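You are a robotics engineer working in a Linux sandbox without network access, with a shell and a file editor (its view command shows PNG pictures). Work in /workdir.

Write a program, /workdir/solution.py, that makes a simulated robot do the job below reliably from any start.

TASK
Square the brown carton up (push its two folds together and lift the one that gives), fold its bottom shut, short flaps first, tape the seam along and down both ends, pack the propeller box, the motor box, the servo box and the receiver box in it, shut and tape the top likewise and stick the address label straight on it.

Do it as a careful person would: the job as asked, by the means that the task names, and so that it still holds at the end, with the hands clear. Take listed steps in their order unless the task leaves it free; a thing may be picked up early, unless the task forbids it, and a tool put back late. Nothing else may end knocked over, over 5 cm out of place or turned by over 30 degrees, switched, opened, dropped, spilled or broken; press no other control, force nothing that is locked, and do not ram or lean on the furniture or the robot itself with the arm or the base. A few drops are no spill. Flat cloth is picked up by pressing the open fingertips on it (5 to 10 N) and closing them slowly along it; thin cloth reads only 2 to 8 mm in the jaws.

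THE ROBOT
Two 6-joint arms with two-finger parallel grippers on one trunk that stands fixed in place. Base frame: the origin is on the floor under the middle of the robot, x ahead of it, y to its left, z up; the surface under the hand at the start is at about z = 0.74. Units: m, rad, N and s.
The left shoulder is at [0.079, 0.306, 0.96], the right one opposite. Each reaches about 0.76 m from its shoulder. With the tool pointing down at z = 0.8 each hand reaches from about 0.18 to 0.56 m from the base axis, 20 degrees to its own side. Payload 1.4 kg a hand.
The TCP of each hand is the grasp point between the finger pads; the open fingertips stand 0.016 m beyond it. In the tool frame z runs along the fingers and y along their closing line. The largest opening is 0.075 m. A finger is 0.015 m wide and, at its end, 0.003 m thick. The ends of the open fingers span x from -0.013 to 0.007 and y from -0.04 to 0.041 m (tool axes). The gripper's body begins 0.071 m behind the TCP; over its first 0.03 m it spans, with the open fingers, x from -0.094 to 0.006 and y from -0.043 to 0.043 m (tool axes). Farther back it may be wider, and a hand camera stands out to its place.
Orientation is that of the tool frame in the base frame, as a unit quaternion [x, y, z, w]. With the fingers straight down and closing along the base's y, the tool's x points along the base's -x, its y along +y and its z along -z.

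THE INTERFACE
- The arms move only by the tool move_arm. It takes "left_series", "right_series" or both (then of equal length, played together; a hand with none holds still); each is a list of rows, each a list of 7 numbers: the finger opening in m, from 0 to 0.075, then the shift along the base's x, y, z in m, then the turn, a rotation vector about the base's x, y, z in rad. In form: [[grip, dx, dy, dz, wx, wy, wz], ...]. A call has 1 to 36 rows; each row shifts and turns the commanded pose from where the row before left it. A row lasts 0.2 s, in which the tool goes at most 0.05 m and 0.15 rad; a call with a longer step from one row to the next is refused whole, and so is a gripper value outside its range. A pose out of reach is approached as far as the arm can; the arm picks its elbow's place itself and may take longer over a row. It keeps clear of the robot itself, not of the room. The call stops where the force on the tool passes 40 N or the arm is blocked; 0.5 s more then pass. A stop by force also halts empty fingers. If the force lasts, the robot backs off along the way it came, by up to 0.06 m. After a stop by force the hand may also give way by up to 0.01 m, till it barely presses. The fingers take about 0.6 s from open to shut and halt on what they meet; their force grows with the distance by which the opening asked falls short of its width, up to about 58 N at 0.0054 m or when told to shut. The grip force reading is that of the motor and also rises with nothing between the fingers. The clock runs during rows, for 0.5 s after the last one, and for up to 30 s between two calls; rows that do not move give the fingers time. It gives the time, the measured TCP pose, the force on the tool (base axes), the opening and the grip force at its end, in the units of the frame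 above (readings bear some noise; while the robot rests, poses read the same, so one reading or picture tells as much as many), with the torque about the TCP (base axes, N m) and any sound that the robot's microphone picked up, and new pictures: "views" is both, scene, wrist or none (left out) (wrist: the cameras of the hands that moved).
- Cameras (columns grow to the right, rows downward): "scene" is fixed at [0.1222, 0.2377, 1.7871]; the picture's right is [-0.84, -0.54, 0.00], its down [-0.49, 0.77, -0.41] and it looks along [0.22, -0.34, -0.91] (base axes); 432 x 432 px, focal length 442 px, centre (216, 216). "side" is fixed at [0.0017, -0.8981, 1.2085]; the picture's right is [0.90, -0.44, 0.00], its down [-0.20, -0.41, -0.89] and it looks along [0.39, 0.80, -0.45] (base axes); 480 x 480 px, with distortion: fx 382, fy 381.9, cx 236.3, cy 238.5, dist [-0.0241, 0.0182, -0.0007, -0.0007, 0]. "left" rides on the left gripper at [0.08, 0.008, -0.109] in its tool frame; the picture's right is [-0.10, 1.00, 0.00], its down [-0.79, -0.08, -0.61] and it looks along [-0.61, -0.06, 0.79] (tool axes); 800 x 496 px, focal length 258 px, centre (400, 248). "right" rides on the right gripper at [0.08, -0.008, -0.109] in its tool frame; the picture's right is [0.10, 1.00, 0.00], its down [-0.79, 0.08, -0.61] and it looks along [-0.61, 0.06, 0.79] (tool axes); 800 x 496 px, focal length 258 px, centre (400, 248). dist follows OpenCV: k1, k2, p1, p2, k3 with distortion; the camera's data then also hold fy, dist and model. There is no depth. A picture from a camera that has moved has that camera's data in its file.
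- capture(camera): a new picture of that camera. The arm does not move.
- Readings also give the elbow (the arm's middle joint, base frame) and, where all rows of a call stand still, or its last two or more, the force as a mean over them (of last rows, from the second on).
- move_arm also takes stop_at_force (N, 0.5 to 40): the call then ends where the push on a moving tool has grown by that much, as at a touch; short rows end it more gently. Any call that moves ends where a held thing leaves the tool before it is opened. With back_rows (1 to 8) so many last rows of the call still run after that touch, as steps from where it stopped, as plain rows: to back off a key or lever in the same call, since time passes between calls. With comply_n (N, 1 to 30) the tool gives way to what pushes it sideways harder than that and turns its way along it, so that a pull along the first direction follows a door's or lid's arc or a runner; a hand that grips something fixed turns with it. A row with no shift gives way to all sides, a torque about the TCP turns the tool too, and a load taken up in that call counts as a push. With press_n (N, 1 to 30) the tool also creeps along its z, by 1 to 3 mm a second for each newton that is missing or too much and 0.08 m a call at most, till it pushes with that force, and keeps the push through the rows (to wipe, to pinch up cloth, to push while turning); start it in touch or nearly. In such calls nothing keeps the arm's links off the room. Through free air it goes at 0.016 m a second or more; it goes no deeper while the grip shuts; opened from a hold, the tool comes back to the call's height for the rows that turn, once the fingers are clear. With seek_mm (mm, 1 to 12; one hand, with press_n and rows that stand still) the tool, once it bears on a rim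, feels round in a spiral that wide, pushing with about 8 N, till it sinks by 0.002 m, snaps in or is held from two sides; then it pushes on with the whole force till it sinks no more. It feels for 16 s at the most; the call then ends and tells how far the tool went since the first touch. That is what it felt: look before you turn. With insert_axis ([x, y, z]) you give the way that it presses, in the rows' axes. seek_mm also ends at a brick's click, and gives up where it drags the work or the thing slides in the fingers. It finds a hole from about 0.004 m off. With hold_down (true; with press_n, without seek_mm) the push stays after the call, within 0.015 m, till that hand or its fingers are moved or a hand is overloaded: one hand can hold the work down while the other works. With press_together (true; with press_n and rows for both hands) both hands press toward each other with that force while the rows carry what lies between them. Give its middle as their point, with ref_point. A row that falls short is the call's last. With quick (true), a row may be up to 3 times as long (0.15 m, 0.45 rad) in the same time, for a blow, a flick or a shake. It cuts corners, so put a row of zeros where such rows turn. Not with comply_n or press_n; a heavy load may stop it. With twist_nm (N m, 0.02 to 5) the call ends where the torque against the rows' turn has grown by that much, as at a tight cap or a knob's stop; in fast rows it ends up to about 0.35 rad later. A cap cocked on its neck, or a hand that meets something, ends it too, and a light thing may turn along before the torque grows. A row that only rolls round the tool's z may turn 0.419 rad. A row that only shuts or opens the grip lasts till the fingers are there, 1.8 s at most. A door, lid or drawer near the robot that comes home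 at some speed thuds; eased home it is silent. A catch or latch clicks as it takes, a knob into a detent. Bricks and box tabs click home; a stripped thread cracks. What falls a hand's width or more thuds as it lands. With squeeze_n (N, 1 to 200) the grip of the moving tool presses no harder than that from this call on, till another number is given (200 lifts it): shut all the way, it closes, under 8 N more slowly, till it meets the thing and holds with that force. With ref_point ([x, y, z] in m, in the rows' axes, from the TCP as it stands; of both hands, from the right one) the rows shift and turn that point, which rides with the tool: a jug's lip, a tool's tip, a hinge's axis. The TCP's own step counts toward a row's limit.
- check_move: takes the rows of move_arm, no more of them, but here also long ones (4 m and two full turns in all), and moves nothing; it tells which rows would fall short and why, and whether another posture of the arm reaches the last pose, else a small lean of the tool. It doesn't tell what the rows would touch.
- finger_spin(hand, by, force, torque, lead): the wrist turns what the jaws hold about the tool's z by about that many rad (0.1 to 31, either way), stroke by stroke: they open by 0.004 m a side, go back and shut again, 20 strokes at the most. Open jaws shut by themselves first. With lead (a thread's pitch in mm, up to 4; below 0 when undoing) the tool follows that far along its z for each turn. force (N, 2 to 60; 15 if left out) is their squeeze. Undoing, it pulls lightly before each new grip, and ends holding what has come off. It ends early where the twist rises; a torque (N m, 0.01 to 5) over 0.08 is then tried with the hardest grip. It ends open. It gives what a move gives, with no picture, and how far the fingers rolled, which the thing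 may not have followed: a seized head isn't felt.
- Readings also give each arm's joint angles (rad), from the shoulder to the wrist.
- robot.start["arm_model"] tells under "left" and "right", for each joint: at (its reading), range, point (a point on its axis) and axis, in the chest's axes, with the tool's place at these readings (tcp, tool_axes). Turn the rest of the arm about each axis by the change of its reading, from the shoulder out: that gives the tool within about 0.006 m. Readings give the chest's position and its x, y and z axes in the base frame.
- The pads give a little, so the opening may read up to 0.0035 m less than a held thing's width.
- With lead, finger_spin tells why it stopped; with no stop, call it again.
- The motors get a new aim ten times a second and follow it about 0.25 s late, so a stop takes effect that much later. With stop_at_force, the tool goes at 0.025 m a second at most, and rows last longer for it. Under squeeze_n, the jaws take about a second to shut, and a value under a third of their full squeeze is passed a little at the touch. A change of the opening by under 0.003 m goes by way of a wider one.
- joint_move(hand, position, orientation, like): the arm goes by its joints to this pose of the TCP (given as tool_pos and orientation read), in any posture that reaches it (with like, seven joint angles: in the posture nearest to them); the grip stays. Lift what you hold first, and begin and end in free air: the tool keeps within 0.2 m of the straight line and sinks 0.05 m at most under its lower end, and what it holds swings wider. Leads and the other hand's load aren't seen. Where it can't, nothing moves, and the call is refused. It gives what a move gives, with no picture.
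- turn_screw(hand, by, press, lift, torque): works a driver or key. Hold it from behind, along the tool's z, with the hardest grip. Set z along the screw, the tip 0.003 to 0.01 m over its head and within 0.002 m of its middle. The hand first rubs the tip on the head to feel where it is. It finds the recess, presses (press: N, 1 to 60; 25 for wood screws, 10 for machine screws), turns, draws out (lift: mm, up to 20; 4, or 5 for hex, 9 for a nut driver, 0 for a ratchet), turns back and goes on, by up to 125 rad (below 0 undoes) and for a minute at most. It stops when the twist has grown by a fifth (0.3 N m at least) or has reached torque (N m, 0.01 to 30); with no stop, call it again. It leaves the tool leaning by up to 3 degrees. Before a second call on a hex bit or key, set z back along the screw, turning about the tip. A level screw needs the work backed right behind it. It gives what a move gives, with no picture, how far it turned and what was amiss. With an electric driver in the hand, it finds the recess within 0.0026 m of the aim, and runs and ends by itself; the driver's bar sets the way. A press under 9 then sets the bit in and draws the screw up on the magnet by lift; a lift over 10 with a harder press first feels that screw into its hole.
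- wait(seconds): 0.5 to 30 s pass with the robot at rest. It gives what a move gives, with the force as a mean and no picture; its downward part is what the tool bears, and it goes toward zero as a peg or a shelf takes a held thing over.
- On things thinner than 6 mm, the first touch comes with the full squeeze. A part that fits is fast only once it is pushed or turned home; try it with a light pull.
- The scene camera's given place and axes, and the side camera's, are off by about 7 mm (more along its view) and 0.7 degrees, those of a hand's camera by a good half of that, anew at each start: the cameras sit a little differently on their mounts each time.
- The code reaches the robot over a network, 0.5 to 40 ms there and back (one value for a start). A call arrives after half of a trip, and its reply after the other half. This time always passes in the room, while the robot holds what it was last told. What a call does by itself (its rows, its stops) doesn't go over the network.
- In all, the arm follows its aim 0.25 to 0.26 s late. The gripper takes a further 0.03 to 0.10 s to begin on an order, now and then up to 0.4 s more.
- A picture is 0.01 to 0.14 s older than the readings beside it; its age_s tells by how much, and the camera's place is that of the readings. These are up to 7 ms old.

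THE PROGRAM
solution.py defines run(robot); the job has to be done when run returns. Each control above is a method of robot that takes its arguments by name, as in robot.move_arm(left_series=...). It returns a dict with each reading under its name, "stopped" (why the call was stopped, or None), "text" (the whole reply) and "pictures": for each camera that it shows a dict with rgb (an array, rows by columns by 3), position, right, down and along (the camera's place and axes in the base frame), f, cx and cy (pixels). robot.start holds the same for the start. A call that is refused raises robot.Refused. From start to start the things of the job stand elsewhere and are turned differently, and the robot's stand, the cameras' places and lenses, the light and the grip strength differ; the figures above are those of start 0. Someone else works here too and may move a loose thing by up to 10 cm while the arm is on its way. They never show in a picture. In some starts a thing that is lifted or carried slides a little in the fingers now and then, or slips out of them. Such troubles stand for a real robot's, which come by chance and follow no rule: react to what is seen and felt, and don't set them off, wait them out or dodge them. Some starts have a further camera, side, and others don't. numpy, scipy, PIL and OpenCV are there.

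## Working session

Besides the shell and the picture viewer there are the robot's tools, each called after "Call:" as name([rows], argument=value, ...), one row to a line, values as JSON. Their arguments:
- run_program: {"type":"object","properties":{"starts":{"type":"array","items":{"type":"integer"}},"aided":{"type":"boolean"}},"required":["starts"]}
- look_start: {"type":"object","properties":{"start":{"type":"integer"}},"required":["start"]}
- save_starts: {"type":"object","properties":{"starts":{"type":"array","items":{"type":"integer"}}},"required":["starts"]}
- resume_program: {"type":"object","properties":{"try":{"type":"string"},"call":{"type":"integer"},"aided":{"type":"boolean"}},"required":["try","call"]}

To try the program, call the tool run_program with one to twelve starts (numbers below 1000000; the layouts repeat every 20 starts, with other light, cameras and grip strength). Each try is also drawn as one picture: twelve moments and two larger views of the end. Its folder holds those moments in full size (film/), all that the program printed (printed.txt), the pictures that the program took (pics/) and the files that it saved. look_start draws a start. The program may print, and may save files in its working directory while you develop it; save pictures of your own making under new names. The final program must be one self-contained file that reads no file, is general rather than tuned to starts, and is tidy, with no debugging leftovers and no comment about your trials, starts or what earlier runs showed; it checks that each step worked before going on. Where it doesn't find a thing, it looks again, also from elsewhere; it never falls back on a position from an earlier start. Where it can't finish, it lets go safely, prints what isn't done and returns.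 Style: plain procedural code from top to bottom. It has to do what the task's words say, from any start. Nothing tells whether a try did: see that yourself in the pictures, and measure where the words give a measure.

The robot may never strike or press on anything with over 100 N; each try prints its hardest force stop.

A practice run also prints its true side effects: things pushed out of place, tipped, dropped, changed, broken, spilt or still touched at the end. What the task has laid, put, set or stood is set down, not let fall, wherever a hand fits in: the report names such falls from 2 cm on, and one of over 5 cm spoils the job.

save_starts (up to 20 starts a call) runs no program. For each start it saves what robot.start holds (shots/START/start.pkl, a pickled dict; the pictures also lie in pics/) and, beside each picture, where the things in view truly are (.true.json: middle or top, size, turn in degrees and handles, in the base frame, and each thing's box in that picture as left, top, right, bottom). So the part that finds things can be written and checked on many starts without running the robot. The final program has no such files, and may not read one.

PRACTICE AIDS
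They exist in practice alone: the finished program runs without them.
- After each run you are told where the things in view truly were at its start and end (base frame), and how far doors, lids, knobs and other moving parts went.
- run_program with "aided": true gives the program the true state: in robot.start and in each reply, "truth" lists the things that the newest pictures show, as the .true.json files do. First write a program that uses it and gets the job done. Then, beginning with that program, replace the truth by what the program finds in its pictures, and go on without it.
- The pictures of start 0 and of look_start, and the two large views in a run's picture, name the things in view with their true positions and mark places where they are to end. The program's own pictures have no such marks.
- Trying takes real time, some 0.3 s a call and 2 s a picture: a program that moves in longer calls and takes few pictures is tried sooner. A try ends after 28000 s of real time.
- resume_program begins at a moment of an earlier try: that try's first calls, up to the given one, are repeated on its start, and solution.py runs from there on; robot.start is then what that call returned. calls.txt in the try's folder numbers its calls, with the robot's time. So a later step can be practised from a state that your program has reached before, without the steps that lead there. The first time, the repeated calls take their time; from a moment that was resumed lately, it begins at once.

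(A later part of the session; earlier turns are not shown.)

Call:
run_program(starts=[1004,2005,3006,4007,5008,6009,7010,8011,9016,10018,11015,12001], aided=true)

```text
start 1004: the program ran to its end; ended at 1323 s after 810 calls; force stops 0; side effects: none; picture: runs/083_start1004/film.png
truly, at the start (base frame, m): brown carton middle [0.309, -0.138, 0.742], turned -98.0 degrees; propeller box middle [0.517, -0.166, 0.757], turned -112.0 degrees; brown carton inside top [0.265, -0.132, 0.828], turned -98.0 degrees; motor box middle [0.308, 0.058, 0.76], turned -105.0 degrees; servo box middle [0.384, 0.044, 0.758], turned -103.0 degrees; receiver box middle [0.338, 0.188, 0.753], turned -91.0 degrees; address label middle [0.549, 0.084, 0.815], turned -116.0 degrees; brown carton back wall middle [0.286, -0.306, 0.752], turned to 178.0 degrees (shut 90.0, open 0.0); brown carton back top flap middle [0.379, -0.319, 0.752], turned to 0.0 degrees (shut 90.0, open 0.0); brown carton front top flap middle [0.402, -0.151, 0.742], turned to 0.0 degrees (shut 90.0, open 0.0); brown carton left wall middle [0.314, -0.103, 0.749], turned to 2.0 degrees (shut 90.0, open 0.0); brown carton left top flap middle [0.403, -0.115, 0.749], turned to 0.0 degrees (shut 90.0, open 0.0); brown carton right wall middle [0.281, -0.341, 0.745], turned to 2.0 degrees (shut 90.0, open 0.0); brown carton back bottom flap middle [0.193, -0.293, 0.752], turned to 0.0 degrees (shut 90.0, open 0.0); brown carton front bottom flap middle [0.216, -0.125, 0.742], turned to 0.0 degrees (shut 90.0, open 0.0); brown carton left bottom flap middle [0.225, -0.091, 0.749], turned to 0.0 degrees (shut 90.0, open 0.0)
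truly, at the end (base frame, m): brown carton middle [0.461, -0.135, 0.792], turned -65.0 degrees; address label middle [0.42, -0.158, 0.845], turned -154.0 degrees; red tape gun middle [0.304, -0.612, 0.769], turned 9.0 degrees; brown carton right top flap middle [0.417, -0.246, 0.839], turned to 90.0 degrees (shut 90.0, open 0.0); brown carton right wall middle [0.437, -0.285, 0.792], turned to 87.8 degrees (shut 90.0, open 0.0); brown carton back top flap middle [0.346, -0.196, 0.843], turned to 89.9 degrees (shut 90.0, open 0.0); brown carton back wall middle [0.307, -0.215, 0.792], turned to 92.2 degrees (shut 90.0, open 0.0); brown carton front top flap middle [0.422, -0.153, 0.843], turned to 90.2 degrees (shut 90.0, open 0.0); brown carton left top flap middle [0.352, -0.103, 0.839], turned to 90.0 degrees (shut 90.0, open 0.0)
truly, parts that move: brown carton back wall turns from 90 (shut) to 0 (open) degrees: 178 at the start, 45 to 178 on the way, 92.2 at the end; brown carton back top flap turns from 90 (shut) to 0 (open) degrees: 0 at the start, -1.6 to 90.3 on the way, 89.9 at the end; brown carton front top flap turns from 90 (shut) to 0 (open) degrees: 0 at the start, -1.5 to 90.3 on the way, 90.2 at the end; brown carton left wall turns from 90 (shut) to 0 (open) degrees: 2 at the start, 2 to 135 on the way, 87.8 at the end; brown carton left top flap turns from 90 (shut) to 0 (open) degrees: 0 at the start, 0 to 97.9 on the way, 90 at the end; brown carton right wall turns from 90 (shut) to 0 (open) degrees: 2 at the start, 2 to 135 on the way, 87.8 at the end; brown carton back bottom flap turns from 90 (shut) to 0 (open) degrees: 0 at the start, -0.5 to 90.3 on the way, 90 at the end; brown carton front bottom flap turns from 90 (shut) to 0 (open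) degrees: 0 at the start, -1.5 to 90.3 on the way, 90 at the end
call 666 trouble: the right hand has lost its load @ lower<put<put_away
end: call 810 t 1322.5 wall 1953 mid 0.384 -0.175 0.052 yaw -65 tilt 90 BB=90 BT=90 FT=90 LT=90 LW=88 RT=90

start 2005: the program ran to its end; ended at 1203 s after 746 calls; force stops 0; side effects: none; picture: runs/083_start2005/film.png
truly, at the start (base frame, m): brown carton middle [0.337, -0.112, 0.742], turned -91.0 degrees; propeller box middle [0.527, -0.215, 0.757], turned -105.0 degrees; brown carton inside top [0.292, -0.111, 0.828], turned -91.0 degrees; motor box middle [0.33, 0.063, 0.76], turned -108.0 degrees; servo box middle [0.4, 0.243, 0.758], turned -6.0 degrees; receiver box middle [0.415, 0.123, 0.753], turned 101.0 degrees; address label middle [0.551, 0.176, 0.815], turned -120.0 degrees; brown carton back wall middle [0.335, -0.281, 0.752], turned to 178.0 degrees (shut 90.0, open 0.0); brown carton back top flap middle [0.429, -0.282, 0.752], turned to 0.0 degrees (shut 90.0, open 0.0); brown carton left wall middle [0.337, -0.076, 0.749], turned to 2.0 degrees (shut 90.0, open 0.0); brown carton back bottom flap middle [0.241, -0.281, 0.752], turned to 0.0 degrees (shut 90.0, open 0.0); brown carton right wall middle [0.335, -0.317, 0.745], turned to 2.0 degrees (shut 90.0, open 0.0); brown carton front top flap middle [0.43, -0.113, 0.742], turned to 0.0 degrees (shut 90.0, open 0.0); brown carton front bottom flap middle [0.243, -0.111, 0.742], turned to 0.0 degrees (shut 90.0, open 0.0); brown carton left top flap middle [0.427, -0.077, 0.749], turned to 0.0 degrees (shut 90.0, open 0.0); brown carton right top flap middle [0.425, -0.317, 0.745], turned to -0.0 degrees (shut 90.0,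 open 0.0)
truly, at the end (base frame, m): brown carton middle [0.47, -0.124, 0.792], turned -64.0 degrees; address label middle [0.43, -0.144, 0.845], turned -154.0 degrees; red tape gun middle [0.232, -0.57, 0.769], turned -10.0 degrees; brown carton right top flap middle [0.427, -0.236, 0.839], turned to 89.9 degrees (shut 90.0, open 0.0); brown carton right wall middle [0.447, -0.274, 0.792], turned to 87.9 degrees (shut 90.0, open 0.0); brown carton back wall middle [0.317, -0.206, 0.792], turned to 92.1 degrees (shut 90.0, open 0.0); brown carton back top flap middle [0.356, -0.187, 0.843], turned to 89.8 degrees (shut 90.0, open 0.0); brown carton front top flap middle [0.431, -0.143, 0.843], turned to 90.2 degrees (shut 90.0, open 0.0); brown carton left top flap middle [0.36, -0.094, 0.839], turned to 89.9 degrees (shut 90.0, open 0.0); washing basket middle [0.394, -0.852, 0.775], turned 167.0 degrees; label feeder middle [0.573, 0.163, 0.777], turned -120.0 degrees
truly, parts that move: brown carton back wall turns from 90 (shut) to 0 (open) degrees: 178 at the start, 45 to 178 on the way, 92.1 at the end; brown carton back top flap turns from 90 (shut) to 0 (open) degrees: 0 at the start, -1.5 to 90.3 on the way, 89.8 at the end; brown carton left wall turns from 90 (shut) to 0 (open) degrees: 2 at the start, 2 to 135 on the way, 87.9 at the end; brown carton back bottom flap turns from 90 (shut) to 0 (open) degrees: 0 at the start, -0.3 to 90.3 on the way, 90 at the end; brown carton right wall turns from 90 (shut) to 0 (open) degrees: 2 at the start, 2 to 135 on the way, 87.9 at the end; brown carton front top flap turns from 90 (shut) to 0 (open) degrees: 0 at the start, -1.3 to 90.3 on the way, 90.2 at the end; brown carton front bottom flap turns from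 90 (shut) to 0 (open) degrees: 0 at the start, -1.5 to 90.3 on the way, 90 at the end; brown carton left top flap turns from 90 (shut) to 0 (open) degrees: 0 at the start, 0 to 95.6 on the way, 89.9 at the end
end: call 746 t 1202.8 wall 1871 mid 0.393 -0.165 0.052 yaw -64 tilt 90 BB=90 BT=90 FT=90 LT=90 LW=88 RT=90

start 3006: the program ran to its end; ended at 1228 s after 758 calls; force stops 0; side effects: none; picture: runs/083_start3006/film.png
truly, at the start (base frame, m): brown carton middle [0.466, -0.095, 0.742], turned -99.0 degrees; propeller box middle [0.627, -0.215, 0.757], turned -105.0 degrees; brown carton inside top [0.422, -0.088, 0.828], turned -99.0 degrees; motor box middle [0.452, 0.133, 0.76], turned 12.0 degrees; servo box middle [0.387, 0.27, 0.758], turned -98.0 degrees; receiver box middle [0.49, 0.239, 0.753], turned 149.0 degrees; address label middle [0.643, 0.128, 0.815], turned -92.0 degrees; red tape gun middle [0.411, -0.451, 0.769], turned -25.0 degrees; brown carton right bottom flap middle [0.344, -0.283, 0.745], turned to -0.0 degrees (shut 90.0, open 0.0); brown carton back bottom flap middle [0.346, -0.248, 0.752], turned to 0.0 degrees (shut 90.0, open 0.0); brown carton right wall middle [0.433, -0.297, 0.745], turned to 2.0 degrees (shut 90.0, open 0.0); brown carton back wall middle [0.439, -0.262, 0.752], turned to 178.0 degrees (shut 90.0, open 0.0); brown carton back top flap middle [0.531, -0.277, 0.752], turned to 0.0 degrees (shut 90.0, open 0.0)
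truly, at the end (base frame, m): brown carton middle [0.48, -0.125, 0.792], turned -64.0 degrees; address label middle [0.438, -0.146, 0.845], turned -154.0 degrees; red tape gun middle [0.354, -0.573, 0.769], turned 9.0 degrees; brown carton right top flap middle [0.437, -0.238, 0.839], turned to 90.0 degrees (shut 90.0, open 0.0); brown carton right wall middle [0.457, -0.276, 0.792], turned to 87.8 degrees (shut 90.0, open 0.0); brown carton back wall middle [0.327, -0.207, 0.792], turned to 92.2 degrees (shut 90.0, open 0.0); brown carton back top flap middle [0.366, -0.188, 0.843], turned to 89.8 degrees (shut 90.0, open 0.0); folded t-shirt middle [0.113, -0.827, 0.769], turned 169.0 degrees; folded t-shirt middle [0.122, -0.832, 0.749], turned 166.0 degrees; brown carton front top flap middle [0.442, -0.144, 0.843], turned to 90.2 degrees (shut 90.0, open 0.0); brown carton left top flap middle [0.37, -0.095, 0.839], turned to 90.0 degrees (shut 90.0, open 0.0)
truly, parts that move: brown carton right bottom flap turns from 90 (shut) to 0 (open) degrees: -0 at the start, -1.7 to 149 on the way, 89.8 at the end; brown carton back bottom flap turns from 90 (shut) to 0 (open) degrees: 0 at the start, 0 to 90.3 on the way, 90 at the end; brown carton right wall turns from 90 (shut) to 0 (open) degrees: 2 at the start, 2 to 135 on the way, 87.8 at the end; brown carton back wall turns from 90 (shut) to 0 (open) degrees: 178 at the start, 45 to 178 on the way, 92.2 at the end; brown carton back top flap turns from 90 (shut) to 0 (open) degrees: 0 at the start, 0 to 90.3 on the way, 89.8 at the end; brown carton left bottom flap turns from 90 (shut) to 0 (open) degrees: 0 at the start, -21.6 to 151.3 on the way, 89.8 at the end; brown carton left wall turns from 90 (shut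) to 0 (open) degrees: 2 at the start, 2 to 135 on the way, 87.8 at the end; brown carton front bottom flap turns from 90 (shut) to 0 (open) degrees: 0 at the start, 0 to 90.3 on the way, 90 at the end
end: call 758 t 1227.7 wall 1823 mid 0.403 -0.166 0.052 yaw -64 tilt 90 BB=90 BT=90 FT=90 LT=90 LW=88 RT=90

start 4007: the program ran to its end; ended at 1279 s after 819 calls; force stops 0; side effects: none; picture: runs/083_start4007/film.png
truly, at the start (base frame, m): brown carton middle [0.351, -0.088, 0.742], turned -103.0 degrees; propeller box middle [0.527, -0.215, 0.757], turned -105.0 degrees; brown carton inside top [0.307, -0.079, 0.828], turned -103.0 degrees; motor box middle [0.418, 0.087, 0.76], turned 64.0 degrees; servo box middle [0.278, 0.229, 0.758], turned 13.0 degrees; receiver box middle [0.435, 0.237, 0.753], turned 56.0 degrees; address label middle [0.531, 0.143, 0.815], turned -103.0 degrees; brown carton left wall middle [0.359, -0.054, 0.749], turned to 2.0 degrees (shut 90.0, open 0.0); brown carton left bottom flap middle [0.271, -0.034, 0.749], turned to 0.0 degrees (shut 90.0, open 0.0); brown carton front bottom flap middle [0.259, -0.068, 0.742], turned to 0.0 degrees (shut 90.0, open 0.0); brown carton left top flap middle [0.446, -0.074, 0.749], turned to 0.0 degrees (shut 90.0, open 0.0); brown carton front top flap middle [0.443, -0.109, 0.742], turned to 0.0 degrees (shut 90.0, open 0.0); brown carton back wall middle [0.314, -0.254, 0.752], turned to 178.0 degrees (shut 90.0, open 0.0); brown carton back bottom flap middle [0.222, -0.234, 0.752], turned to 0.0 degrees (shut 90.0, open 0.0); brown carton back top flap middle [0.405, -0.275, 0.752], turned to 0.0 degrees (shut 90.0, open 0.0); brown carton right wall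 middle [0.306, -0.289, 0.745], turned to 2.0 degrees (shut 90.0, open 0.0)
truly, at the end (base frame, m): brown carton middle [0.474, -0.12, 0.792], turned -64.0 degrees; address label middle [0.434, -0.139, 0.845], turned -154.0 degrees; red tape gun middle [0.245, -0.498, 0.769], turned 18.0 degrees; brown carton right top flap middle [0.43, -0.232, 0.839], turned to 89.9 degrees (shut 90.0, open 0.0); brown carton right wall middle [0.45, -0.27, 0.792], turned to 87.8 degrees (shut 90.0, open 0.0); brown carton back wall middle [0.32, -0.201, 0.792], turned to 92.2 degrees (shut 90.0, open 0.0); brown carton back top flap middle [0.359, -0.182, 0.843], turned to 89.9 degrees (shut 90.0, open 0.0); brown carton front top flap middle [0.435, -0.138, 0.843], turned to 90.2 degrees (shut 90.0, open 0.0); brown carton left top flap middle [0.364, -0.089, 0.839], turned to 89.9 degrees (shut 90.0, open 0.0); washing basket middle [0.394, -0.852, 0.775], turned 167.0 degrees
truly, parts that move: brown carton left wall turns from 90 (shut) to 0 (open) degrees: 2 at the start, 2 to 135 on the way, 87.8 at the end; brown carton left bottom flap turns from 90 (shut) to 0 (open) degrees: 0 at the start, -20.8 to 148.6 on the way, 89.8 at the end; brown carton front bottom flap turns from 90 (shut) to 0 (open) degrees: 0 at the start, -1.3 to 90.3 on the way, 90 at the end; brown carton left top flap turns from 90 (shut) to 0 (open) degrees: 0 at the start, 0 to 94.9 on the way, 89.9 at the end; brown carton front top flap turns from 90 (shut) to 0 (open) degrees: 0 at the start, -1.5 to 90.3 on the way, 90.2 at the end; brown carton back wall turns from 90 (shut) to 0 (open) degrees: 178 at the start, 45 to 178 on the way, 92.2 at the end; brown carton back bottom flap turns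 from 90 (shut) to 0 (open) degrees: 0 at the start, -0.2 to 90.3 on the way, 90 at the end; brown carton back top flap turns from 90 (shut) to 0 (open) degrees: 0 at the start, 0 to 90.3 on the way, 89.9 at the end
call 293 trouble: stopped in row 11 (right hand): the held thing left the tool; the commanded pose is now th @ travel<tape_on<tape_seam
end: call 819 t 1278.8 wall 1913 mid 0.397 -0.161 0.052 yaw -64 tilt 90 BT=90 FT=90 LT=90 LW=88 RT=90

start 5008: the program ran to its end; ended at 1240 s after 782 calls; force stops 0; side effects: none; picture: runs/083_start5008/film.png
truly, at the start (base frame, m): brown carton middle [0.351, -0.056, 0.742], turned -99.0 degrees; propeller box middle [0.506, -0.287, 0.757], turned 75.0 degrees; brown carton inside top [0.307, -0.05, 0.828], turned -99.0 degrees; motor box middle [0.358, 0.148, 0.76], turned 3.0 degrees; servo box middle [0.315, 0.269, 0.758], turned -63.0 degrees; receiver box middle [0.422, 0.234, 0.753], turned 88.0 degrees; address label middle [0.544, 0.153, 0.815], turned -71.0 degrees; brown carton back wall middle [0.325, -0.224, 0.752], turned to 178.0 degrees (shut 90.0, open 0.0); brown carton back bottom flap middle [0.232, -0.21, 0.752], turned to 0.0 degrees (shut 90.0, open 0.0); brown carton front bottom flap middle [0.258, -0.042, 0.742], turned to 0.0 degrees (shut 90.0, open 0.0); brown carton left wall middle [0.356, -0.022, 0.749], turned to 2.0 degrees (shut 90.0, open 0.0); brown carton left bottom flap middle [0.267, -0.008, 0.749], turned to 0.0 degrees (shut 90.0, open 0.0); brown carton back top flap middle [0.418, -0.238, 0.752], turned to 0.0 degrees (shut 90.0, open 0.0); brown carton front top flap middle [0.444, -0.07, 0.742], turned to 0.0 degrees (shut 90.0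, open 0.0); brown carton left top flap middle [0.445, -0.035, 0.749], turned to 0.0 degrees (shut 90.0, open 0.0); red tape gun middle [0.349, -0.475, 0.769], turned -1.0 degrees
truly, at the end (base frame, m): brown carton middle [0.466, -0.116, 0.792], turned -65.0 degrees; address label middle [0.429, -0.135, 0.845], turned -157.0 degrees; red tape gun middle [0.265, -0.515, 0.769], turned 0.0 degrees; brown carton right top flap middle [0.421, -0.228, 0.839], turned to 90.0 degrees (shut 90.0, open 0.0); brown carton right wall middle [0.441, -0.266, 0.792], turned to 87.7 degrees (shut 90.0, open 0.0); brown carton back top flap middle [0.35, -0.178, 0.843], turned to 89.9 degrees (shut 90.0, open 0.0); brown carton back wall middle [0.311, -0.196, 0.792], turned to 92.3 degrees (shut 90.0, open 0.0); washing basket middle [0.394, -0.802, 0.775], turned 167.0 degrees; brown carton front top flap middle [0.427, -0.135, 0.843], turned to 90.2 degrees (shut 90.0, open 0.0); folded t-shirt middle [0.013, -0.777, 0.769], turned 169.0 degrees; folded t-shirt middle [0.022, -0.782, 0.749], turned 166.0 degrees; label feeder middle [0.568, 0.162, 0.777], turned -71.0 degrees; brown carton left top flap middle [0.356, -0.084, 0.839], turned to 90.0 degrees (shut 90.0, open 0.0)
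truly, parts that move: brown carton back wall turns from 90 (shut) to 0 (open) degrees: 178 at the start, 45 to 178 on the way, 92.3 at the end; brown carton back bottom flap turns from 90 (shut) to 0 (open) degrees: 0 at the start, -0.6 to 90.3 on the way, 90 at the end; brown carton front bottom flap turns from 90 (shut) to 0 (open) degrees: 0 at the start, -1.5 to 90.3 on the way, 90 at the end; brown carton left wall turns from 90 (shut) to 0 (open) degrees: 2 at the start, 2 to 135 on the way, 87.7 at the end; brown carton left bottom flap turns from 90 (shut) to 0 (open) degrees: 0 at the start, -20.7 to 151.6 on the way, 89.8 at the end; brown carton back top flap turns from 90 (shut) to 0 (open) degrees: 0 at the start, -0.4 to 90.3 on the way, 89.9 at the end; brown carton front top flap turns from 90 (shut) to 0 (open) degrees: 0 at the start, -1.2 to 90.3 on the way, 90.2 at the end; brown carton left top flap turns from 90 (shut) to 0 (open) degrees: 0 at the start, 0 to 97.5 on the way, 90 at the end
end: call 782 t 1238.9 wall 1857 mid 0.389 -0.156 0.052 yaw -65 tilt 90 BB=90 BT=90 FB=90 FT=90 LT=90 LW=88 RT=90

start 6009: the program ran to its end; ended at 1197 s after 743 calls; force stops 0; side effects: none; picture: runs/083_start6009/film.png
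truly, at the start (base frame, m): brown carton middle [0.351, -0.138, 0.742], turned -103.0 degrees; propeller box middle [0.527, -0.265, 0.757], turned -105.0 degrees; brown carton inside top [0.307, -0.129, 0.828], turned -103.0 degrees; motor box middle [0.307, 0.159, 0.76], turned -92.0 degrees; servo box middle [0.42, 0.175, 0.758], turned 164.0 degrees; receiver box middle [0.417, 0.083, 0.753], turned -35.0 degrees; address label middle [0.531, 0.093, 0.815], turned -103.0 degrees; brown carton front bottom flap middle [0.259, -0.118, 0.742], turned to 0.0 degrees (shut 90.0, open 0.0); brown carton left bottom flap middle [0.271, -0.084, 0.749], turned to 0.0 degrees (shut 90.0, open 0.0); brown carton left wall middle [0.359, -0.104, 0.749], turned to 2.0 degrees (shut 90.0, open 0.0); brown carton back bottom flap middle [0.222, -0.284, 0.752], turned to 0.0 degrees (shut 90.0, open 0.0); brown carton back wall middle [0.314, -0.304, 0.752], turned to 178.0 degrees (shut 90.0, open 0.0); brown carton front top flap middle [0.443, -0.159, 0.742], turned to 0.0 degrees (shut 90.0, open 0.0); brown carton left top flap middle [0.446, -0.124, 0.749], turned to 0.0 degrees (shut 90.0, open 0.0); brown carton back top flap middle [0.405, -0.325, 0.752], turned to 0.0 degrees (shut 90.0, open 0.0); label feeder middle [0.557, 0.087, 0.777], turned -103.0 degrees
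truly, at the end (base frame, m): brown carton middle [0.473, -0.124, 0.792], turned -63.0 degrees; address label middle [0.433, -0.145, 0.845], turned -153.0 degrees; red tape gun middle [0.307, -0.623, 0.769], turned -1.0 degrees; brown carton right top flap middle [0.43, -0.237, 0.839], turned to 89.9 degrees (shut 90.0, open 0.0); brown carton right wall middle [0.451, -0.275, 0.792], turned to 88.0 degrees (shut 90.0, open 0.0); brown carton back wall middle [0.32, -0.207, 0.792], turned to 92.0 degrees (shut 90.0, open 0.0); brown carton back top flap middle [0.359, -0.188, 0.843], turned to 89.8 degrees (shut 90.0, open 0.0); brown carton front top flap middle [0.434, -0.144, 0.843], turned to 90.2 degrees (shut 90.0, open 0.0); brown carton left top flap middle [0.362, -0.095, 0.839], turned to 89.9 degrees (shut 90.0, open 0.0)
truly, parts that move: brown carton front bottom flap turns from 90 (shut) to 0 (open) degrees: 0 at the start, -1.5 to 90.3 on the way, 90 at the end; brown carton left bottom flap turns from 90 (shut) to 0 (open) degrees: 0 at the start, -21.8 to 150.7 on the way, 89.8 at the end; brown carton left wall turns from 90 (shut) to 0 (open) degrees: 2 at the start, 2 to 135 on the way, 88 at the end; brown carton back bottom flap turns from 90 (shut) to 0 (open) degrees: 0 at the start, -0.3 to 90.3 on the way, 90 at the end; brown carton back wall turns from 90 (shut) to 0 (open) degrees: 178 at the start, 45 to 178 on the way, 92 at the end; brown carton front top flap turns from 90 (shut) to 0 (open) degrees: 0 at the start, -1.5 to 90.3 on the way, 90.2 at the end; brown carton left top flap turns from 90 (shut) to 0 (open) degrees: 0 at the start, 0 to 96 on the way, 89.9 at the end; brown carton back top flap turns from 90 (shut) to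 0 (open) degrees: 0 at the start, -0.1 to 90.3 on the way, 89.8 at the end
end: call 743 t 1196.8 wall 1796 mid 0.396 -0.165 0.052 yaw -63 tilt 90 BT=90 FT=90 LT=90 LW=88 RT=90

start 7010: the program ran to its end; ended at 1200 s after 744 calls; force stops 0; side effects: none; picture: runs/083_start7010/film.png
truly, at the start (base frame, m): brown carton middle [0.422, -0.099, 0.742], turned -108.0 degrees; propeller box middle [0.577, -0.215, 0.757], turned -105.0 degrees; brown carton inside top [0.38, -0.085, 0.828], turned -108.0 degrees; motor box middle [0.362, 0.115, 0.76], turned 8.0 degrees; servo box middle [0.414, 0.247, 0.758], turned 129.0 degrees; receiver box middle [0.487, 0.118, 0.753], turned 122.0 degrees; address label middle [0.629, 0.135, 0.815], turned -130.0 degrees; brown carton back wall middle [0.368, -0.26, 0.752], turned to 178.0 degrees (shut 90.0, open 0.0); brown carton back bottom flap middle [0.279, -0.231, 0.752], turned to 0.0 degrees (shut 90.0, open 0.0); brown carton front bottom flap middle [0.333, -0.07, 0.742], turned to 0.0 degrees (shut 90.0, open 0.0); brown carton back top flap middle [0.457, -0.29, 0.752], turned to 0.0 degrees (shut 90.0, open 0.0); brown carton left wall middle [0.433, -0.066, 0.749], turned to 2.0 degrees (shut 90.0, open 0.0); brown carton left bottom flap middle [0.348, -0.038, 0.749], turned to 0.0 degrees (shut 90.0, open 0.0); brown carton front top flap middle [0.511, -0.129, 0.742], turned to 0.0 degrees (shut 90.0, open 0.0); brown carton left top flap middle [0.518, -0.094, 0.749], turned to 0.0 degrees (shut 90.0, open 0.0); red tape gun middle [0.351, -0.465, 0.769], turned -16.0 degrees
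truly, at the end (base frame, m): brown carton middle [0.47, -0.134, 0.792], turned -65.0 degrees; address label middle [0.433, -0.153, 0.845], turned -154.0 degrees; red tape gun middle [0.297, -0.571, 0.769], turned 7.0 degrees; brown carton right top flap middle [0.425, -0.246, 0.839], turned to 90.0 degrees (shut 90.0, open 0.0); brown carton right wall middle [0.445, -0.285, 0.792], turned to 87.8 degrees (shut 90.0, open 0.0); brown carton back wall middle [0.316, -0.214, 0.792], turned to 92.2 degrees (shut 90.0, open 0.0); brown carton back top flap middle [0.355, -0.196, 0.843], turned to 89.9 degrees (shut 90.0, open 0.0); brown carton front top flap middle [0.431, -0.153, 0.843], turned to 90.2 degrees (shut 90.0, open 0.0); folded t-shirt middle [0.063, -0.827, 0.769], turned 169.0 degrees; brown carton left top flap middle [0.361, -0.102, 0.839], turned to 89.9 degrees (shut 90.0, open 0.0); folded t-shirt middle [0.072, -0.832, 0.749], turned 166.0 degrees
truly, parts that move: brown carton back wall turns from 90 (shut) to 0 (open) degrees: 178 at the start, 45 to 178 on the way, 92.2 at the end; brown carton back bottom flap turns from 90 (shut) to 0 (open) degrees: 0 at the start, -0.5 to 90.3 on the way, 90 at the end; brown carton front bottom flap turns from 90 (shut) to 0 (open) degrees: 0 at the start, -1.5 to 90.3 on the way, 90 at the end; brown carton back top flap turns from 90 (shut) to 0 (open) degrees: 0 at the start, -0.9 to 90.3 on the way, 89.9 at the end; brown carton left wall turns from 90 (shut) to 0 (open) degrees: 2 at the start, 2 to 135 on the way, 87.8 at the end; brown carton left bottom flap turns from 90 (shut) to 0 (open) degrees: 0 at the start, -21.8 to 148.9 on the way, 89.8 at the end; brown carton front top flap turns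 from 90 (shut) to 0 (open) degrees: 0 at the start, -1.5 to 90.3 on the way, 90.2 at the end; brown carton left top flap turns from 90 (shut) to 0 (open) degrees: 0 at the start, 0 to 93.2 on the way, 89.9 at the end
end: call 744 t 1199.5 wall 1758 mid 0.393 -0.174 0.052 yaw -65 tilt 90 BT=90 FB=90 FT=90 LT=90 LW=88 RT=90

start 8011: the program ran to its end; ended at 1189 s after 757 calls; force stops 0; side effects: none; picture: runs/083_start8011/film.png
truly, at the start (base frame, m): brown carton middle [0.333, -0.047, 0.742], turned -107.0 degrees; propeller box middle [0.477, -0.165, 0.757], turned -105.0 degrees; brown carton inside top [0.29, -0.034, 0.828], turned -107.0 degrees; motor box middle [0.233, 0.183, 0.76], turned -108.0 degrees; servo box middle [0.314, 0.253, 0.758], turned 67.0 degrees; receiver box middle [0.345, 0.146, 0.753], turned 84.0 degrees; address label middle [0.514, 0.22, 0.815], turned -121.0 degrees; brown carton left bottom flap middle [0.257, 0.013, 0.749], turned to 0.0 degrees (shut 90.0, open 0.0); brown carton front bottom flap middle [0.243, -0.019, 0.742], turned to 0.0 degrees (shut 90.0, open 0.0); brown carton left wall middle [0.343, -0.014, 0.749], turned to 2.0 degrees (shut 90.0, open 0.0); label feeder middle [0.537, 0.206, 0.777], turned -121.0 degrees; brown carton back bottom flap middle [0.193, -0.182, 0.752], turned to 0.0 degrees (shut 90.0, open 0.0); brown carton back wall middle [0.283, -0.209, 0.752], turned to 178.0 degrees (shut 90.0, open 0.0); brown carton left top flap middle [0.429, -0.04, 0.749], turned to 0.0 degrees (shut 90.0, open 0.0); brown carton front top flap middle [0.422, -0.075, 0.742], turned to 0.0 degrees (shut 90.0, open 0.0); brown carton back top flap middle [0.372, -0.237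, 0.752], turned to 0.0 degrees (shut 90.0, open 0.0)
truly, at the end (base frame, m): brown carton middle [0.448, -0.093, 0.792], turned -62.0 degrees; address label middle [0.411, -0.112, 0.845], turned -152.0 degrees; red tape gun middle [0.268, -0.522, 0.769], turned -2.0 degrees; brown carton right top flap middle [0.408, -0.206, 0.839], turned to 89.9 degrees (shut 90.0, open 0.0); brown carton right wall middle [0.43, -0.244, 0.792], turned to 87.8 degrees (shut 90.0, open 0.0); brown carton back wall middle [0.298, -0.179, 0.792], turned to 92.2 degrees (shut 90.0, open 0.0); brown carton back top flap middle [0.336, -0.159, 0.843], turned to 89.7 degrees (shut 90.0, open 0.0); washing basket middle [0.344, -0.802, 0.775], turned 167.0 degrees; label feeder middle [0.537, 0.206, 0.777], turned -121.0 degrees; brown carton front top flap middle [0.41, -0.113, 0.843], turned to 90.2 degrees (shut 90.0, open 0.0)
truly, parts that move: brown carton left bottom flap turns from 90 (shut) to 0 (open) degrees: 0 at the start, -21.4 to 149.8 on the way, 89.8 at the end; brown carton front bottom flap turns from 90 (shut) to 0 (open) degrees: 0 at the start, -1.5 to 90.3 on the way, 90 at the end; brown carton left wall turns from 90 (shut) to 0 (open) degrees: 2 at the start, 2 to 135 on the way, 87.8 at the end; brown carton back bottom flap turns from 90 (shut) to 0 (open) degrees: 0 at the start, -0.8 to 90.3 on the way, 90 at the end; brown carton back wall turns from 90 (shut) to 0 (open) degrees: 178 at the start, 45 to 178 on the way, 92.2 at the end; brown carton left top flap turns from 90 (shut) to 0 (open) degrees: 0 at the start, 0 to 91.8 on the way, 89.9 at the end; brown carton front top flap turns from 90 (shut) to 0 (open) degrees: 0 at the start, -1.6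 to 90.3 on the way, 90.2 at the end; brown carton back top flap turns from 90 (shut) to 0 (open) degrees: 0 at the start, -0.9 to 90.1 on the way, 89.7 at the end
end: call 757 t 1188.4 wall 1780 mid 0.373 -0.136 0.052 yaw -62 tilt 90 BT=90 FB=90 FT=90 LT=90 LW=88 RT=90

start 9016: the program ran to its end; ended at 1186 s after 724 calls; force stops 0; side effects: none; picture: runs/083_start9016/film.png
truly, at the start (base frame, m): brown carton middle [0.261, -0.147, 0.742], turned -93.0 degrees; propeller box middle [0.445, -0.3, 0.757], turned -107.0 degrees; brown carton inside top [0.216, -0.145, 0.828], turned -93.0 degrees; motor box middle [0.278, 0.066, 0.76], turned -82.0 degrees; servo box middle [0.362, 0.098, 0.758], turned -107.0 degrees; receiver box middle [0.272, 0.171, 0.753], turned -18.0 degrees; address label middle [0.519, 0.094, 0.815], turned -107.0 degrees; brown carton front top flap middle [0.355, -0.151, 0.742], turned to 0.0 degrees (shut 90.0, open 0.0); brown carton back top flap middle [0.347, -0.321, 0.752], turned to 0.0 degrees (shut 90.0, open 0.0); brown carton left top flap middle [0.352, -0.116, 0.749], turned to 0.0 degrees (shut 90.0, open 0.0); brown carton back wall middle [0.253, -0.316, 0.752], turned to 178.0 degrees (shut 90.0, open 0.0); brown carton left wall middle [0.262, -0.112, 0.749], turned to 2.0 degrees (shut 90.0, open 0.0); brown carton front bottom flap middle [0.167, -0.142, 0.742], turned to 0.0 degrees (shut 90.0, open 0.0); brown carton back bottom flap middle [0.159, -0.312, 0.752], turned to 0.0 degrees (shut 90.0, open 0.0); brown carton left bottom flap middle [0.173, -0.108, 0.749], turned to 0.0 degrees (shut 90.0, open 0.0); carton leaflet middle [0.647, -0.303, 0.873], turned -103.0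 degrees
truly, at the end (base frame, m): brown carton middle [0.449, -0.135, 0.792], turned -63.0 degrees; address label middle [0.412, -0.161, 0.845], turned -153.0 degrees; red tape gun middle [0.313, -0.631, 0.769], turned 0.0 degrees; brown carton right top flap middle [0.407, -0.247, 0.839], turned to 90.0 degrees (shut 90.0, open 0.0); brown carton right wall middle [0.428, -0.285, 0.792], turned to 87.9 degrees (shut 90.0, open 0.0); brown carton back top flap middle [0.335, -0.199, 0.843], turned to 89.9 degrees (shut 90.0, open 0.0); brown carton back wall middle [0.297, -0.218, 0.792], turned to 92.1 degrees (shut 90.0, open 0.0); brown carton back bottom flap middle [0.335, -0.199, 0.742], turned to 90.0 degrees (shut 90.0, open 0.0); brown carton front top flap middle [0.41, -0.154, 0.843], turned to 90.2 degrees (shut 90.0, open 0.0); brown carton left top flap middle [0.339, -0.106, 0.839], turned to 90.0 degrees (shut 90.0, open 0.0); brown carton front bottom flap middle [0.41, -0.154, 0.742], turned to 90.0 degrees (shut 90.0, open 0.0); carton leaflet middle [0.647, -0.303, 0.873], turned -103.0 degrees
truly, parts that move: brown carton front top flap turns from 90 (shut) to 0 (open) degrees: 0 at the start, -2 to 90.3 on the way, 90.2 at the end; brown carton back top flap turns from 90 (shut) to 0 (open) degrees: 0 at the start, 0 to 90.3 on the way, 89.9 at the end; brown carton left top flap turns from 90 (shut) to 0 (open) degrees: 0 at the start, 0 to 92.2 on the way, 90 at the end; brown carton back wall turns from 90 (shut) to 0 (open) degrees: 178 at the start, 45 to 178 on the way, 92.1 at the end; brown carton left wall turns from 90 (shut) to 0 (open) degrees: 2 at the start, 2 to 135 on the way, 87.9 at the end; brown carton front bottom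 flap turns from 90 (shut) to 0 (open) degrees: 0 at the start, -1.5 to 90.3 on the way, 90 at the end; brown carton back bottom flap turns from 90 (shut) to 0 (open) degrees: 0 at the start, -1.5 to 90.3 on the way, 90 at the end; brown carton left bottom flap turns from 90 (shut) to 0 (open) degrees: 0 at the start, -21.1 to 148.1 on the way, 89.8 at the end
end: call 724 t 1185.6 wall 1740 mid 0.373 -0.176 0.052 yaw -63 tilt 90 BB=90 BT=90 FB=90 FT=90 LT=90 LW=88 RT=90

start 10018: the program ran to its end; ended at 1216 s after 774 calls; force stops 0; side effects: none; picture: runs/083_start10018/film.png
truly, at the start (base frame, m): brown carton middle [0.31, -0.116, 0.742], turned -85.0 degrees; propeller box middle [0.51, -0.138, 0.757], turned -84.0 degrees; brown carton inside top [0.265, -0.12, 0.828], turned -85.0 degrees; motor box middle [0.274, 0.072, 0.76], turned 132.0 degrees; servo box middle [0.419, 0.217, 0.758], turned -99.0 degrees; receiver box middle [0.382, 0.086, 0.753], turned -18.0 degrees; address label middle [0.535, 0.111, 0.815], turned -130.0 degrees; brown carton left wall middle [0.306, -0.081, 0.749], turned to 2.0 degrees (shut 90.0, open 0.0); brown carton front bottom flap middle [0.216, -0.125, 0.742], turned to 0.0 degrees (shut 90.0, open 0.0); brown carton back wall middle [0.325, -0.286, 0.752], turned to 178.0 degrees (shut 90.0, open 0.0); brown carton left bottom flap middle [0.217, -0.089, 0.749], turned to 0.0 degrees (shut 90.0, open 0.0); brown carton back bottom flap middle [0.231, -0.294, 0.752], turned to 0.0 degrees (shut 90.0, open 0.0); brown carton front top flap middle [0.403, -0.108, 0.742], turned to 0.0 degrees (shut 90.0, open 0.0); brown carton left top flap middle [0.396, -0.073, 0.749], turned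 to 0.0 degrees (shut 90.0, open 0.0); brown carton right wall middle [0.328, -0.321, 0.745], turned to 2.0 degrees (shut 90.0, open 0.0); brown carton back top flap middle [0.418, -0.277, 0.752], turned to 0.0 degrees (shut 90.0, open 0.0)
truly, at the end (base frame, m): brown carton middle [0.449, -0.138, 0.792], turned -63.0 degrees; address label middle [0.41, -0.161, 0.846], turned -154.0 degrees; red tape gun middle [0.233, -0.567, 0.769], turned -11.0 degrees; brown carton right top flap middle [0.407, -0.251, 0.839], turned to 89.9 degrees (shut 90.0, open 0.0); brown carton right wall middle [0.428, -0.289, 0.792], turned to 88.0 degrees (shut 90.0, open 0.0); brown carton back top flap middle [0.335, -0.203, 0.843], turned to 90.0 degrees (shut 90.0, open 0.0); brown carton back wall middle [0.297, -0.222, 0.792], turned to 92.0 degrees (shut 90.0, open 0.0); brown carton front top flap middle [0.41, -0.158, 0.843], turned to 90.2 degrees (shut 90.0, open 0.0); brown carton left top flap middle [0.338, -0.11, 0.839], turned to 89.9 degrees (shut 90.0, open 0.0); washing basket middle [0.394, -0.852, 0.775], turned 167.0 degrees; folded t-shirt middle [0.013, -0.827, 0.769], turned 169.0 degrees
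truly, parts that move: brown carton left wall turns from 90 (shut) to 0 (open) degrees: 2 at the start, 2 to 135 on the way, 88 at the end; brown carton front bottom flap turns from 90 (shut) to 0 (open) degrees: 0 at the start, -1.5 to 90.3 on the way, 90 at the end; brown carton back wall turns from 90 (shut) to 0 (open) degrees: 178 at the start, 45 to 178 on the way, 92 at the end; brown carton left bottom flap turns from 90 (shut) to 0 (open) degrees: 0 at the start, -20.2 to 147 on the way, 89.8 at the end; brown carton back bottom flap turns from 90 (shut) to 0 (open) degrees: 0 at the start, -0.6 to 90.3 on the way, 90 at the end; brown carton front top flap turns from 90 (shut) to 0 (open) degrees: 0 at the start, -4 to 90.3 on the way, 90.2 at the end; brown carton left top flap turns from 90 (shut) to 0 (open) degrees: 0 at the start, 0 to 94.7 on the way, 89.9 at the end; brown carton right wall turns from 90 (shut) to 0 (open) degrees: 2 at the start, 2 to 135 on the way, 88 at the end
end: call 774 t 1216.1 wall 1794 mid 0.373 -0.180 0.052 yaw -63 tilt 90 BT=90 FT=90 LT=90 LW=88 RT=90

start 11015: the program ran to its end; ended at 1229 s after 766 calls; force stops 0; side effects: none; picture: runs/083_start11015/film.png
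truly, at the start (base frame, m): brown carton middle [0.367, 0.035, 0.742], turned -93.0 degrees; propeller box middle [0.571, -0.143, 0.757], turned -106.0 degrees; brown carton inside top [0.323, 0.037, 0.828], turned -93.0 degrees; motor box middle [0.554, 0.313, 0.76], turned -174.0 degrees; servo box middle [0.447, 0.278, 0.758], turned -99.0 degrees; receiver box middle [0.319, 0.244, 0.753], turned 156.0 degrees; address label middle [0.647, 0.23, 0.815], turned -95.0 degrees; brown carton back bottom flap middle [0.266, -0.13, 0.752], turned to 0.0 degrees (shut 90.0, open 0.0); brown carton back wall middle [0.359, -0.135, 0.752], turned to 178.0 degrees (shut 90.0, open 0.0); brown carton right bottom flap middle [0.268, -0.166, 0.745], turned to -0.0 degrees (shut 90.0, open 0.0); brown carton front bottom flap middle [0.273, 0.039, 0.742], turned to 0.0 degrees (shut 90.0, open 0.0); brown carton left bottom flap middle [0.279, 0.074, 0.749], turned to 0.0 degrees (shut 90.0, open 0.0); brown carton right wall middle [0.358, -0.17, 0.745], turned to 2.0 degrees (shut 90.0, open 0.0); brown carton left wall middle [0.369, 0.07, 0.749], turned to 2.0 degrees (shut 90.0, open 0.0); brown carton back top flap middle [0.453, -0.139, 0.752], turned to 0.0 degrees (shut 90.0, open 0.0); brown carton right top flap middle [0.448, -0.174, 0.745], turned to -0.0 degrees (shut 90.0, open 0.0)
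truly, at the end (base frame, m): brown carton middle [0.469, -0.102, 0.792], turned -64.0 degrees; address label middle [0.429, -0.125, 0.845], turned -154.0 degrees; red tape gun middle [0.447, -0.4, 0.769], turned 40.0 degrees; brown carton right top flap middle [0.424, -0.214, 0.839], turned to 90.0 degrees (shut 90.0, open 0.0); brown carton right wall middle [0.444, -0.252, 0.792], turned to 88.0 degrees (shut 90.0, open 0.0); folded t-shirt middle [0.063, -0.727, 0.769], turned 169.0 degrees; brown carton back wall middle [0.315, -0.183, 0.792], turned to 92.0 degrees (shut 90.0, open 0.0); brown carton back top flap middle [0.354, -0.164, 0.843], turned to 90.0 degrees (shut 90.0, open 0.0); folded t-shirt middle [0.072, -0.732, 0.749], turned 166.0 degrees; washing basket middle [0.444, -0.752, 0.775], turned 167.0 degrees; brown carton front top flap middle [0.43, -0.121, 0.843], turned to 90.3 degrees (shut 90.0, open 0.0)
truly, parts that move: brown carton back bottom flap turns from 90 (shut) to 0 (open) degrees: 0 at the start, -0.8 to 90.3 on the way, 90 at the end; brown carton back wall turns from 90 (shut) to 0 (open) degrees: 178 at the start, 45 to 178 on the way, 92 at the end; brown carton right bottom flap turns from 90 (shut) to 0 (open) degrees: -0 at the start, -1.2 to 146.5 on the way, 89.8 at the end; brown carton front bottom flap turns from 90 (shut) to 0 (open) degrees: 0 at the start, -1.5 to 90.4 on the way, 90 at the end; brown carton left bottom flap turns from 90 (shut) to 0 (open) degrees: 0 at the start, -20.9 to 152.4 on the way, 89.7 at the end; brown carton right wall turns from 90 (shut) to 0 (open) degrees: 2 at the start, 2 to 135 on the way, 88 at the end; brown carton left wall turns from 90 (shut) to 0 (open) degrees: 2 at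 the start, 2 to 135 on the way, 88 at the end; brown carton back top flap turns from 90 (shut) to 0 (open) degrees: 0 at the start, -0.8 to 90.3 on the way, 90 at the end
end: call 766 t 1228.6 wall 1784 mid 0.392 -0.142 0.052 yaw -64 tilt 90 BB=90 BT=90 FT=90 LT=90 LW=88 RT=90

start 12001: the program ran to its end; ended at 1245 s after 784 calls; force stops 0; side effects: none; picture: runs/083_start12001/film.png
truly, at the start (base frame, m): brown carton middle [0.351, 0.012, 0.742], turned -103.0 degrees; propeller box middle [0.527, -0.115, 0.757], turned -105.0 degrees; brown carton inside top [0.307, 0.021, 0.828], turned -103.0 degrees; motor box middle [0.291, 0.357, 0.76], turned -96.0 degrees; servo box middle [0.386, 0.182, 0.758], turned -29.0 degrees; receiver box middle [0.397, 0.271, 0.753], turned -80.0 degrees; address label middle [0.531, 0.243, 0.815], turned -103.0 degrees; brown carton front bottom flap middle [0.259, 0.032, 0.742], turned to 0.0 degrees (shut 90.0, open 0.0); brown carton left bottom flap middle [0.271, 0.066, 0.749], turned to 0.0 degrees (shut 90.0, open 0.0); brown carton left wall middle [0.359, 0.046, 0.749], turned to 2.0 degrees (shut 90.0, open 0.0); brown carton back bottom flap middle [0.222, -0.134, 0.752], turned to 0.0 degrees (shut 90.0, open 0.0); brown carton back wall middle [0.314, -0.154, 0.752], turned to 178.0 degrees (shut 90.0, open 0.0); brown carton front top flap middle [0.443, -0.009, 0.742], turned to 0.0 degrees (shut 90.0, open 0.0); brown carton left top flap middle [0.446, 0.026, 0.749], turned to 0.0 degrees (shut 90.0, open 0.0); brown carton back top flap middle [0.405, -0.175, 0.752], turned to 0.0 degrees (shut 90.0, open 0.0); label feeder middle [0.557, 0.237, 0.777], turned -103.0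 degrees
truly, at the end (base frame, m): brown carton middle [0.485, -0.119, 0.792], turned -63.0 degrees; address label middle [0.448, -0.138, 0.845], turned -153.0 degrees; red tape gun middle [0.295, -0.483, 0.769], turned 9.0 degrees; brown carton right top flap middle [0.443, -0.231, 0.839], turned to 89.9 degrees (shut 90.0, open 0.0); washing basket middle [0.394, -0.752, 0.775], turned 167.0 degrees; brown carton right wall middle [0.464, -0.269, 0.792], turned to 87.9 degrees (shut 90.0, open 0.0); brown carton back wall middle [0.333, -0.202, 0.792], turned to 92.1 degrees (shut 90.0, open 0.0); brown carton back top flap middle [0.371, -0.183, 0.843], turned to 89.8 degrees (shut 90.0, open 0.0); folded t-shirt middle [0.013, -0.727, 0.769], turned 169.0 degrees; label feeder middle [0.557, 0.237, 0.777], turned -103.0 degrees; folded t-shirt middle [0.022, -0.732, 0.749], turned 166.0 degrees; brown carton front top flap middle [0.447, -0.138, 0.843], turned to 90.2 degrees (shut 90.0, open 0.0)
truly, parts that move: brown carton front bottom flap turns from 90 (shut) to 0 (open) degrees: 0 at the start, -1 to 90.3 on the way, 90 at the end; brown carton left bottom flap turns from 90 (shut) to 0 (open) degrees: 0 at the start, -20.7 to 149.7 on the way, 89.8 at the end; brown carton left wall turns from 90 (shut) to 0 (open) degrees: 2 at the start, 2 to 135 on the way, 87.9 at the end; brown carton back bottom flap turns from 90 (shut) to 0 (open) degrees: 0 at the start, 0 to 90.3 on the way, 90 at the end; brown carton back wall turns from 90 (shut) to 0 (open) degrees: 178 at the start, 45 to 178 on the way, 92.1 at the end; brown carton front top flap turns from 90 (shut) to 0 (open) degrees: 0 at the start, -1.6 to 90.3 on the way, 90.2 at the end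; brown carton left top flap turns from 90 (shut) to 0 (open) degrees: 0 at the start, 0 to 93.7 on the way, 89.9 at the end; brown carton back top flap turns from 90 (shut) to 0 (open) degrees: 0 at the start, -0.4 to 90.3 on the way, 89.8 at the end
end: call 784 t 1244.5 wall 1876 mid 0.409 -0.161 0.052 yaw -63 tilt 90 BT=90 FT=90 LT=90 LW=88 RT=90
```

```bash
cd /workdir; ls tmp/syn | wc -l; grep -l TROUBLE tmp/syn/*.txt; grep -H "Not done" tmp/syn/*.txt | cut -c1-220; pgrep -fa dry.py | head; cmp solution.py tmp/final_082.py
```

```text
48
solution.py tmp/final_082.py differ: byte 554, line 17
```

```bash
cd /workdir; for f in tmp/syn/*.txt; do echo "$(basename $f): $(wc -l <$f) $(tail -n 1 $f | cut -c1-150)"; done; cd dev; python3 build.py final; cmp ../solution.py ../tmp/final_082.py && echo same
```

```text
100.txt: 8 release<put<move l receiver box 100:-0
101.txt: 10 release<put<move l receiver box 101:-0
102.txt: 9 release<put<move l receiver box 102:-0
103.txt: 8 release<put<move l receiver box 103:0
104.txt: 9 release<put<move l receiver box 104:-0
105.txt: 5 release<put<move l servo box 105:-1
106.txt: 11 release<put<move r receiver box 106:0
107.txt: 8 release<put<move l receiver box 107:-0
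108.txt: 10 release<put<move l receiver box 108:-0
109.txt: 9 release<put<move l receiver box 109:-0
110.txt: 8 release<put<move l receiver box 110:-0
111.txt: 18 travel<tape_on<tape_seam r leaflet 111:4
112.txt: 8 release<put<move l receiver box 112:0
113.txt: 7 release<put<move l servo box 113:-1
114.txt: 8 release<put<move l receiver box 114:0
115.txt: 9 release<put<move l receiver box 115:0
116.txt: 12 travel<tape_on<tape_seam r leaflet 116:0
117.txt: 7 release<put<move l receiver box 117:-0
118.txt: 9 roll<tape_off<tape_seam r stand 118:-0
119.txt: 7 release<put<move l receiver box 119:-0
120.txt: 6 release<put<move l servo box 120:-1
121.txt: 10 release<put<move l receiver box 121:0
122.txt: 8 release<put<move l receiver box 122:-0
123.txt: 9 release<put<move l receiver box 123:0
124.txt: 9 release<put<move l receiver box 124:-0
125.txt: 7 release<put<move l receiver box 125:-0
126.txt: 6 release<put<move l receiver box 126:-0
127.txt: 10 release<put<move l receiver box 127:-0
128.txt: 10 release<put<move l receiver box 128:-0
129.txt: 11 release<put<move l receiver box 129:-0
130.txt: 10 release<put<move l servo box 130:-1
131.txt: 13 travel<tape_on<tape_seam r leaflet 131:1
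132.txt: 9 release<put<move l receiver box 132:-0
133.txt: 7 release<put<move l servo box 133:-1
134.txt: 8 release<put<move r servo box 134:-1
135.txt: 14 release<put<move l receiver box 135:0
136.txt: 9 travel<tape_on<tape_seam r leaflet 136:0
137.txt: 7 release<put<move l receiver box 137:0
138.txt: 10 release<put<move l receiver box 138:0
139.txt: 6 release<put<move l servo box 139:-1
140.txt: 8 release<put<move l receiver box 140:-0
141.txt: 9 release<put<move l receiver box 141:-0
142.txt: 8 release<put<move l receiver box 142:0
143.txt: 8 release<put<move l receiver box 143:0
144.txt: 12 roll<tape_off<tape_seam r stand 144:1
145.txt: 9 roll<tape_off<tape_seam r stand 145:3
146.txt: 12 release<put<move l receiver box 146:-0
147.txt: 10 release<stow<pack r carton 147:-5

2393 lines
same
```

```bash
cd /workdir; cmp solution.py tmp/final_082.py && echo same; grep -c -E "truth|DBG|open\(" solution.py; head -n 20 solution.py
```

```text
same
0
"""Erect a flat carton, tape its bottom, pack four boxes in it, tape its top and label it.

Lengths are in metres and poses are 4 x 4 matrices in the base frame. A place on the table is (x, y, yaw).
The steps of the job are listed in STEPS, at the end. Each is checked in the pictures and tried again if it has not worked.
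"""
import cv2
import numpy as np
from scipy.spatial.transform import Rotation

TABLE = 0.74
OPEN = 0.075
HANDS = ("left", "right")
X, Y, Z = np.eye(3)
DEGREE = np.pi / 180
# What is known so far of the robot and the room.
S = {}


def unit(v):
    v = np.asarray(v, float)
```

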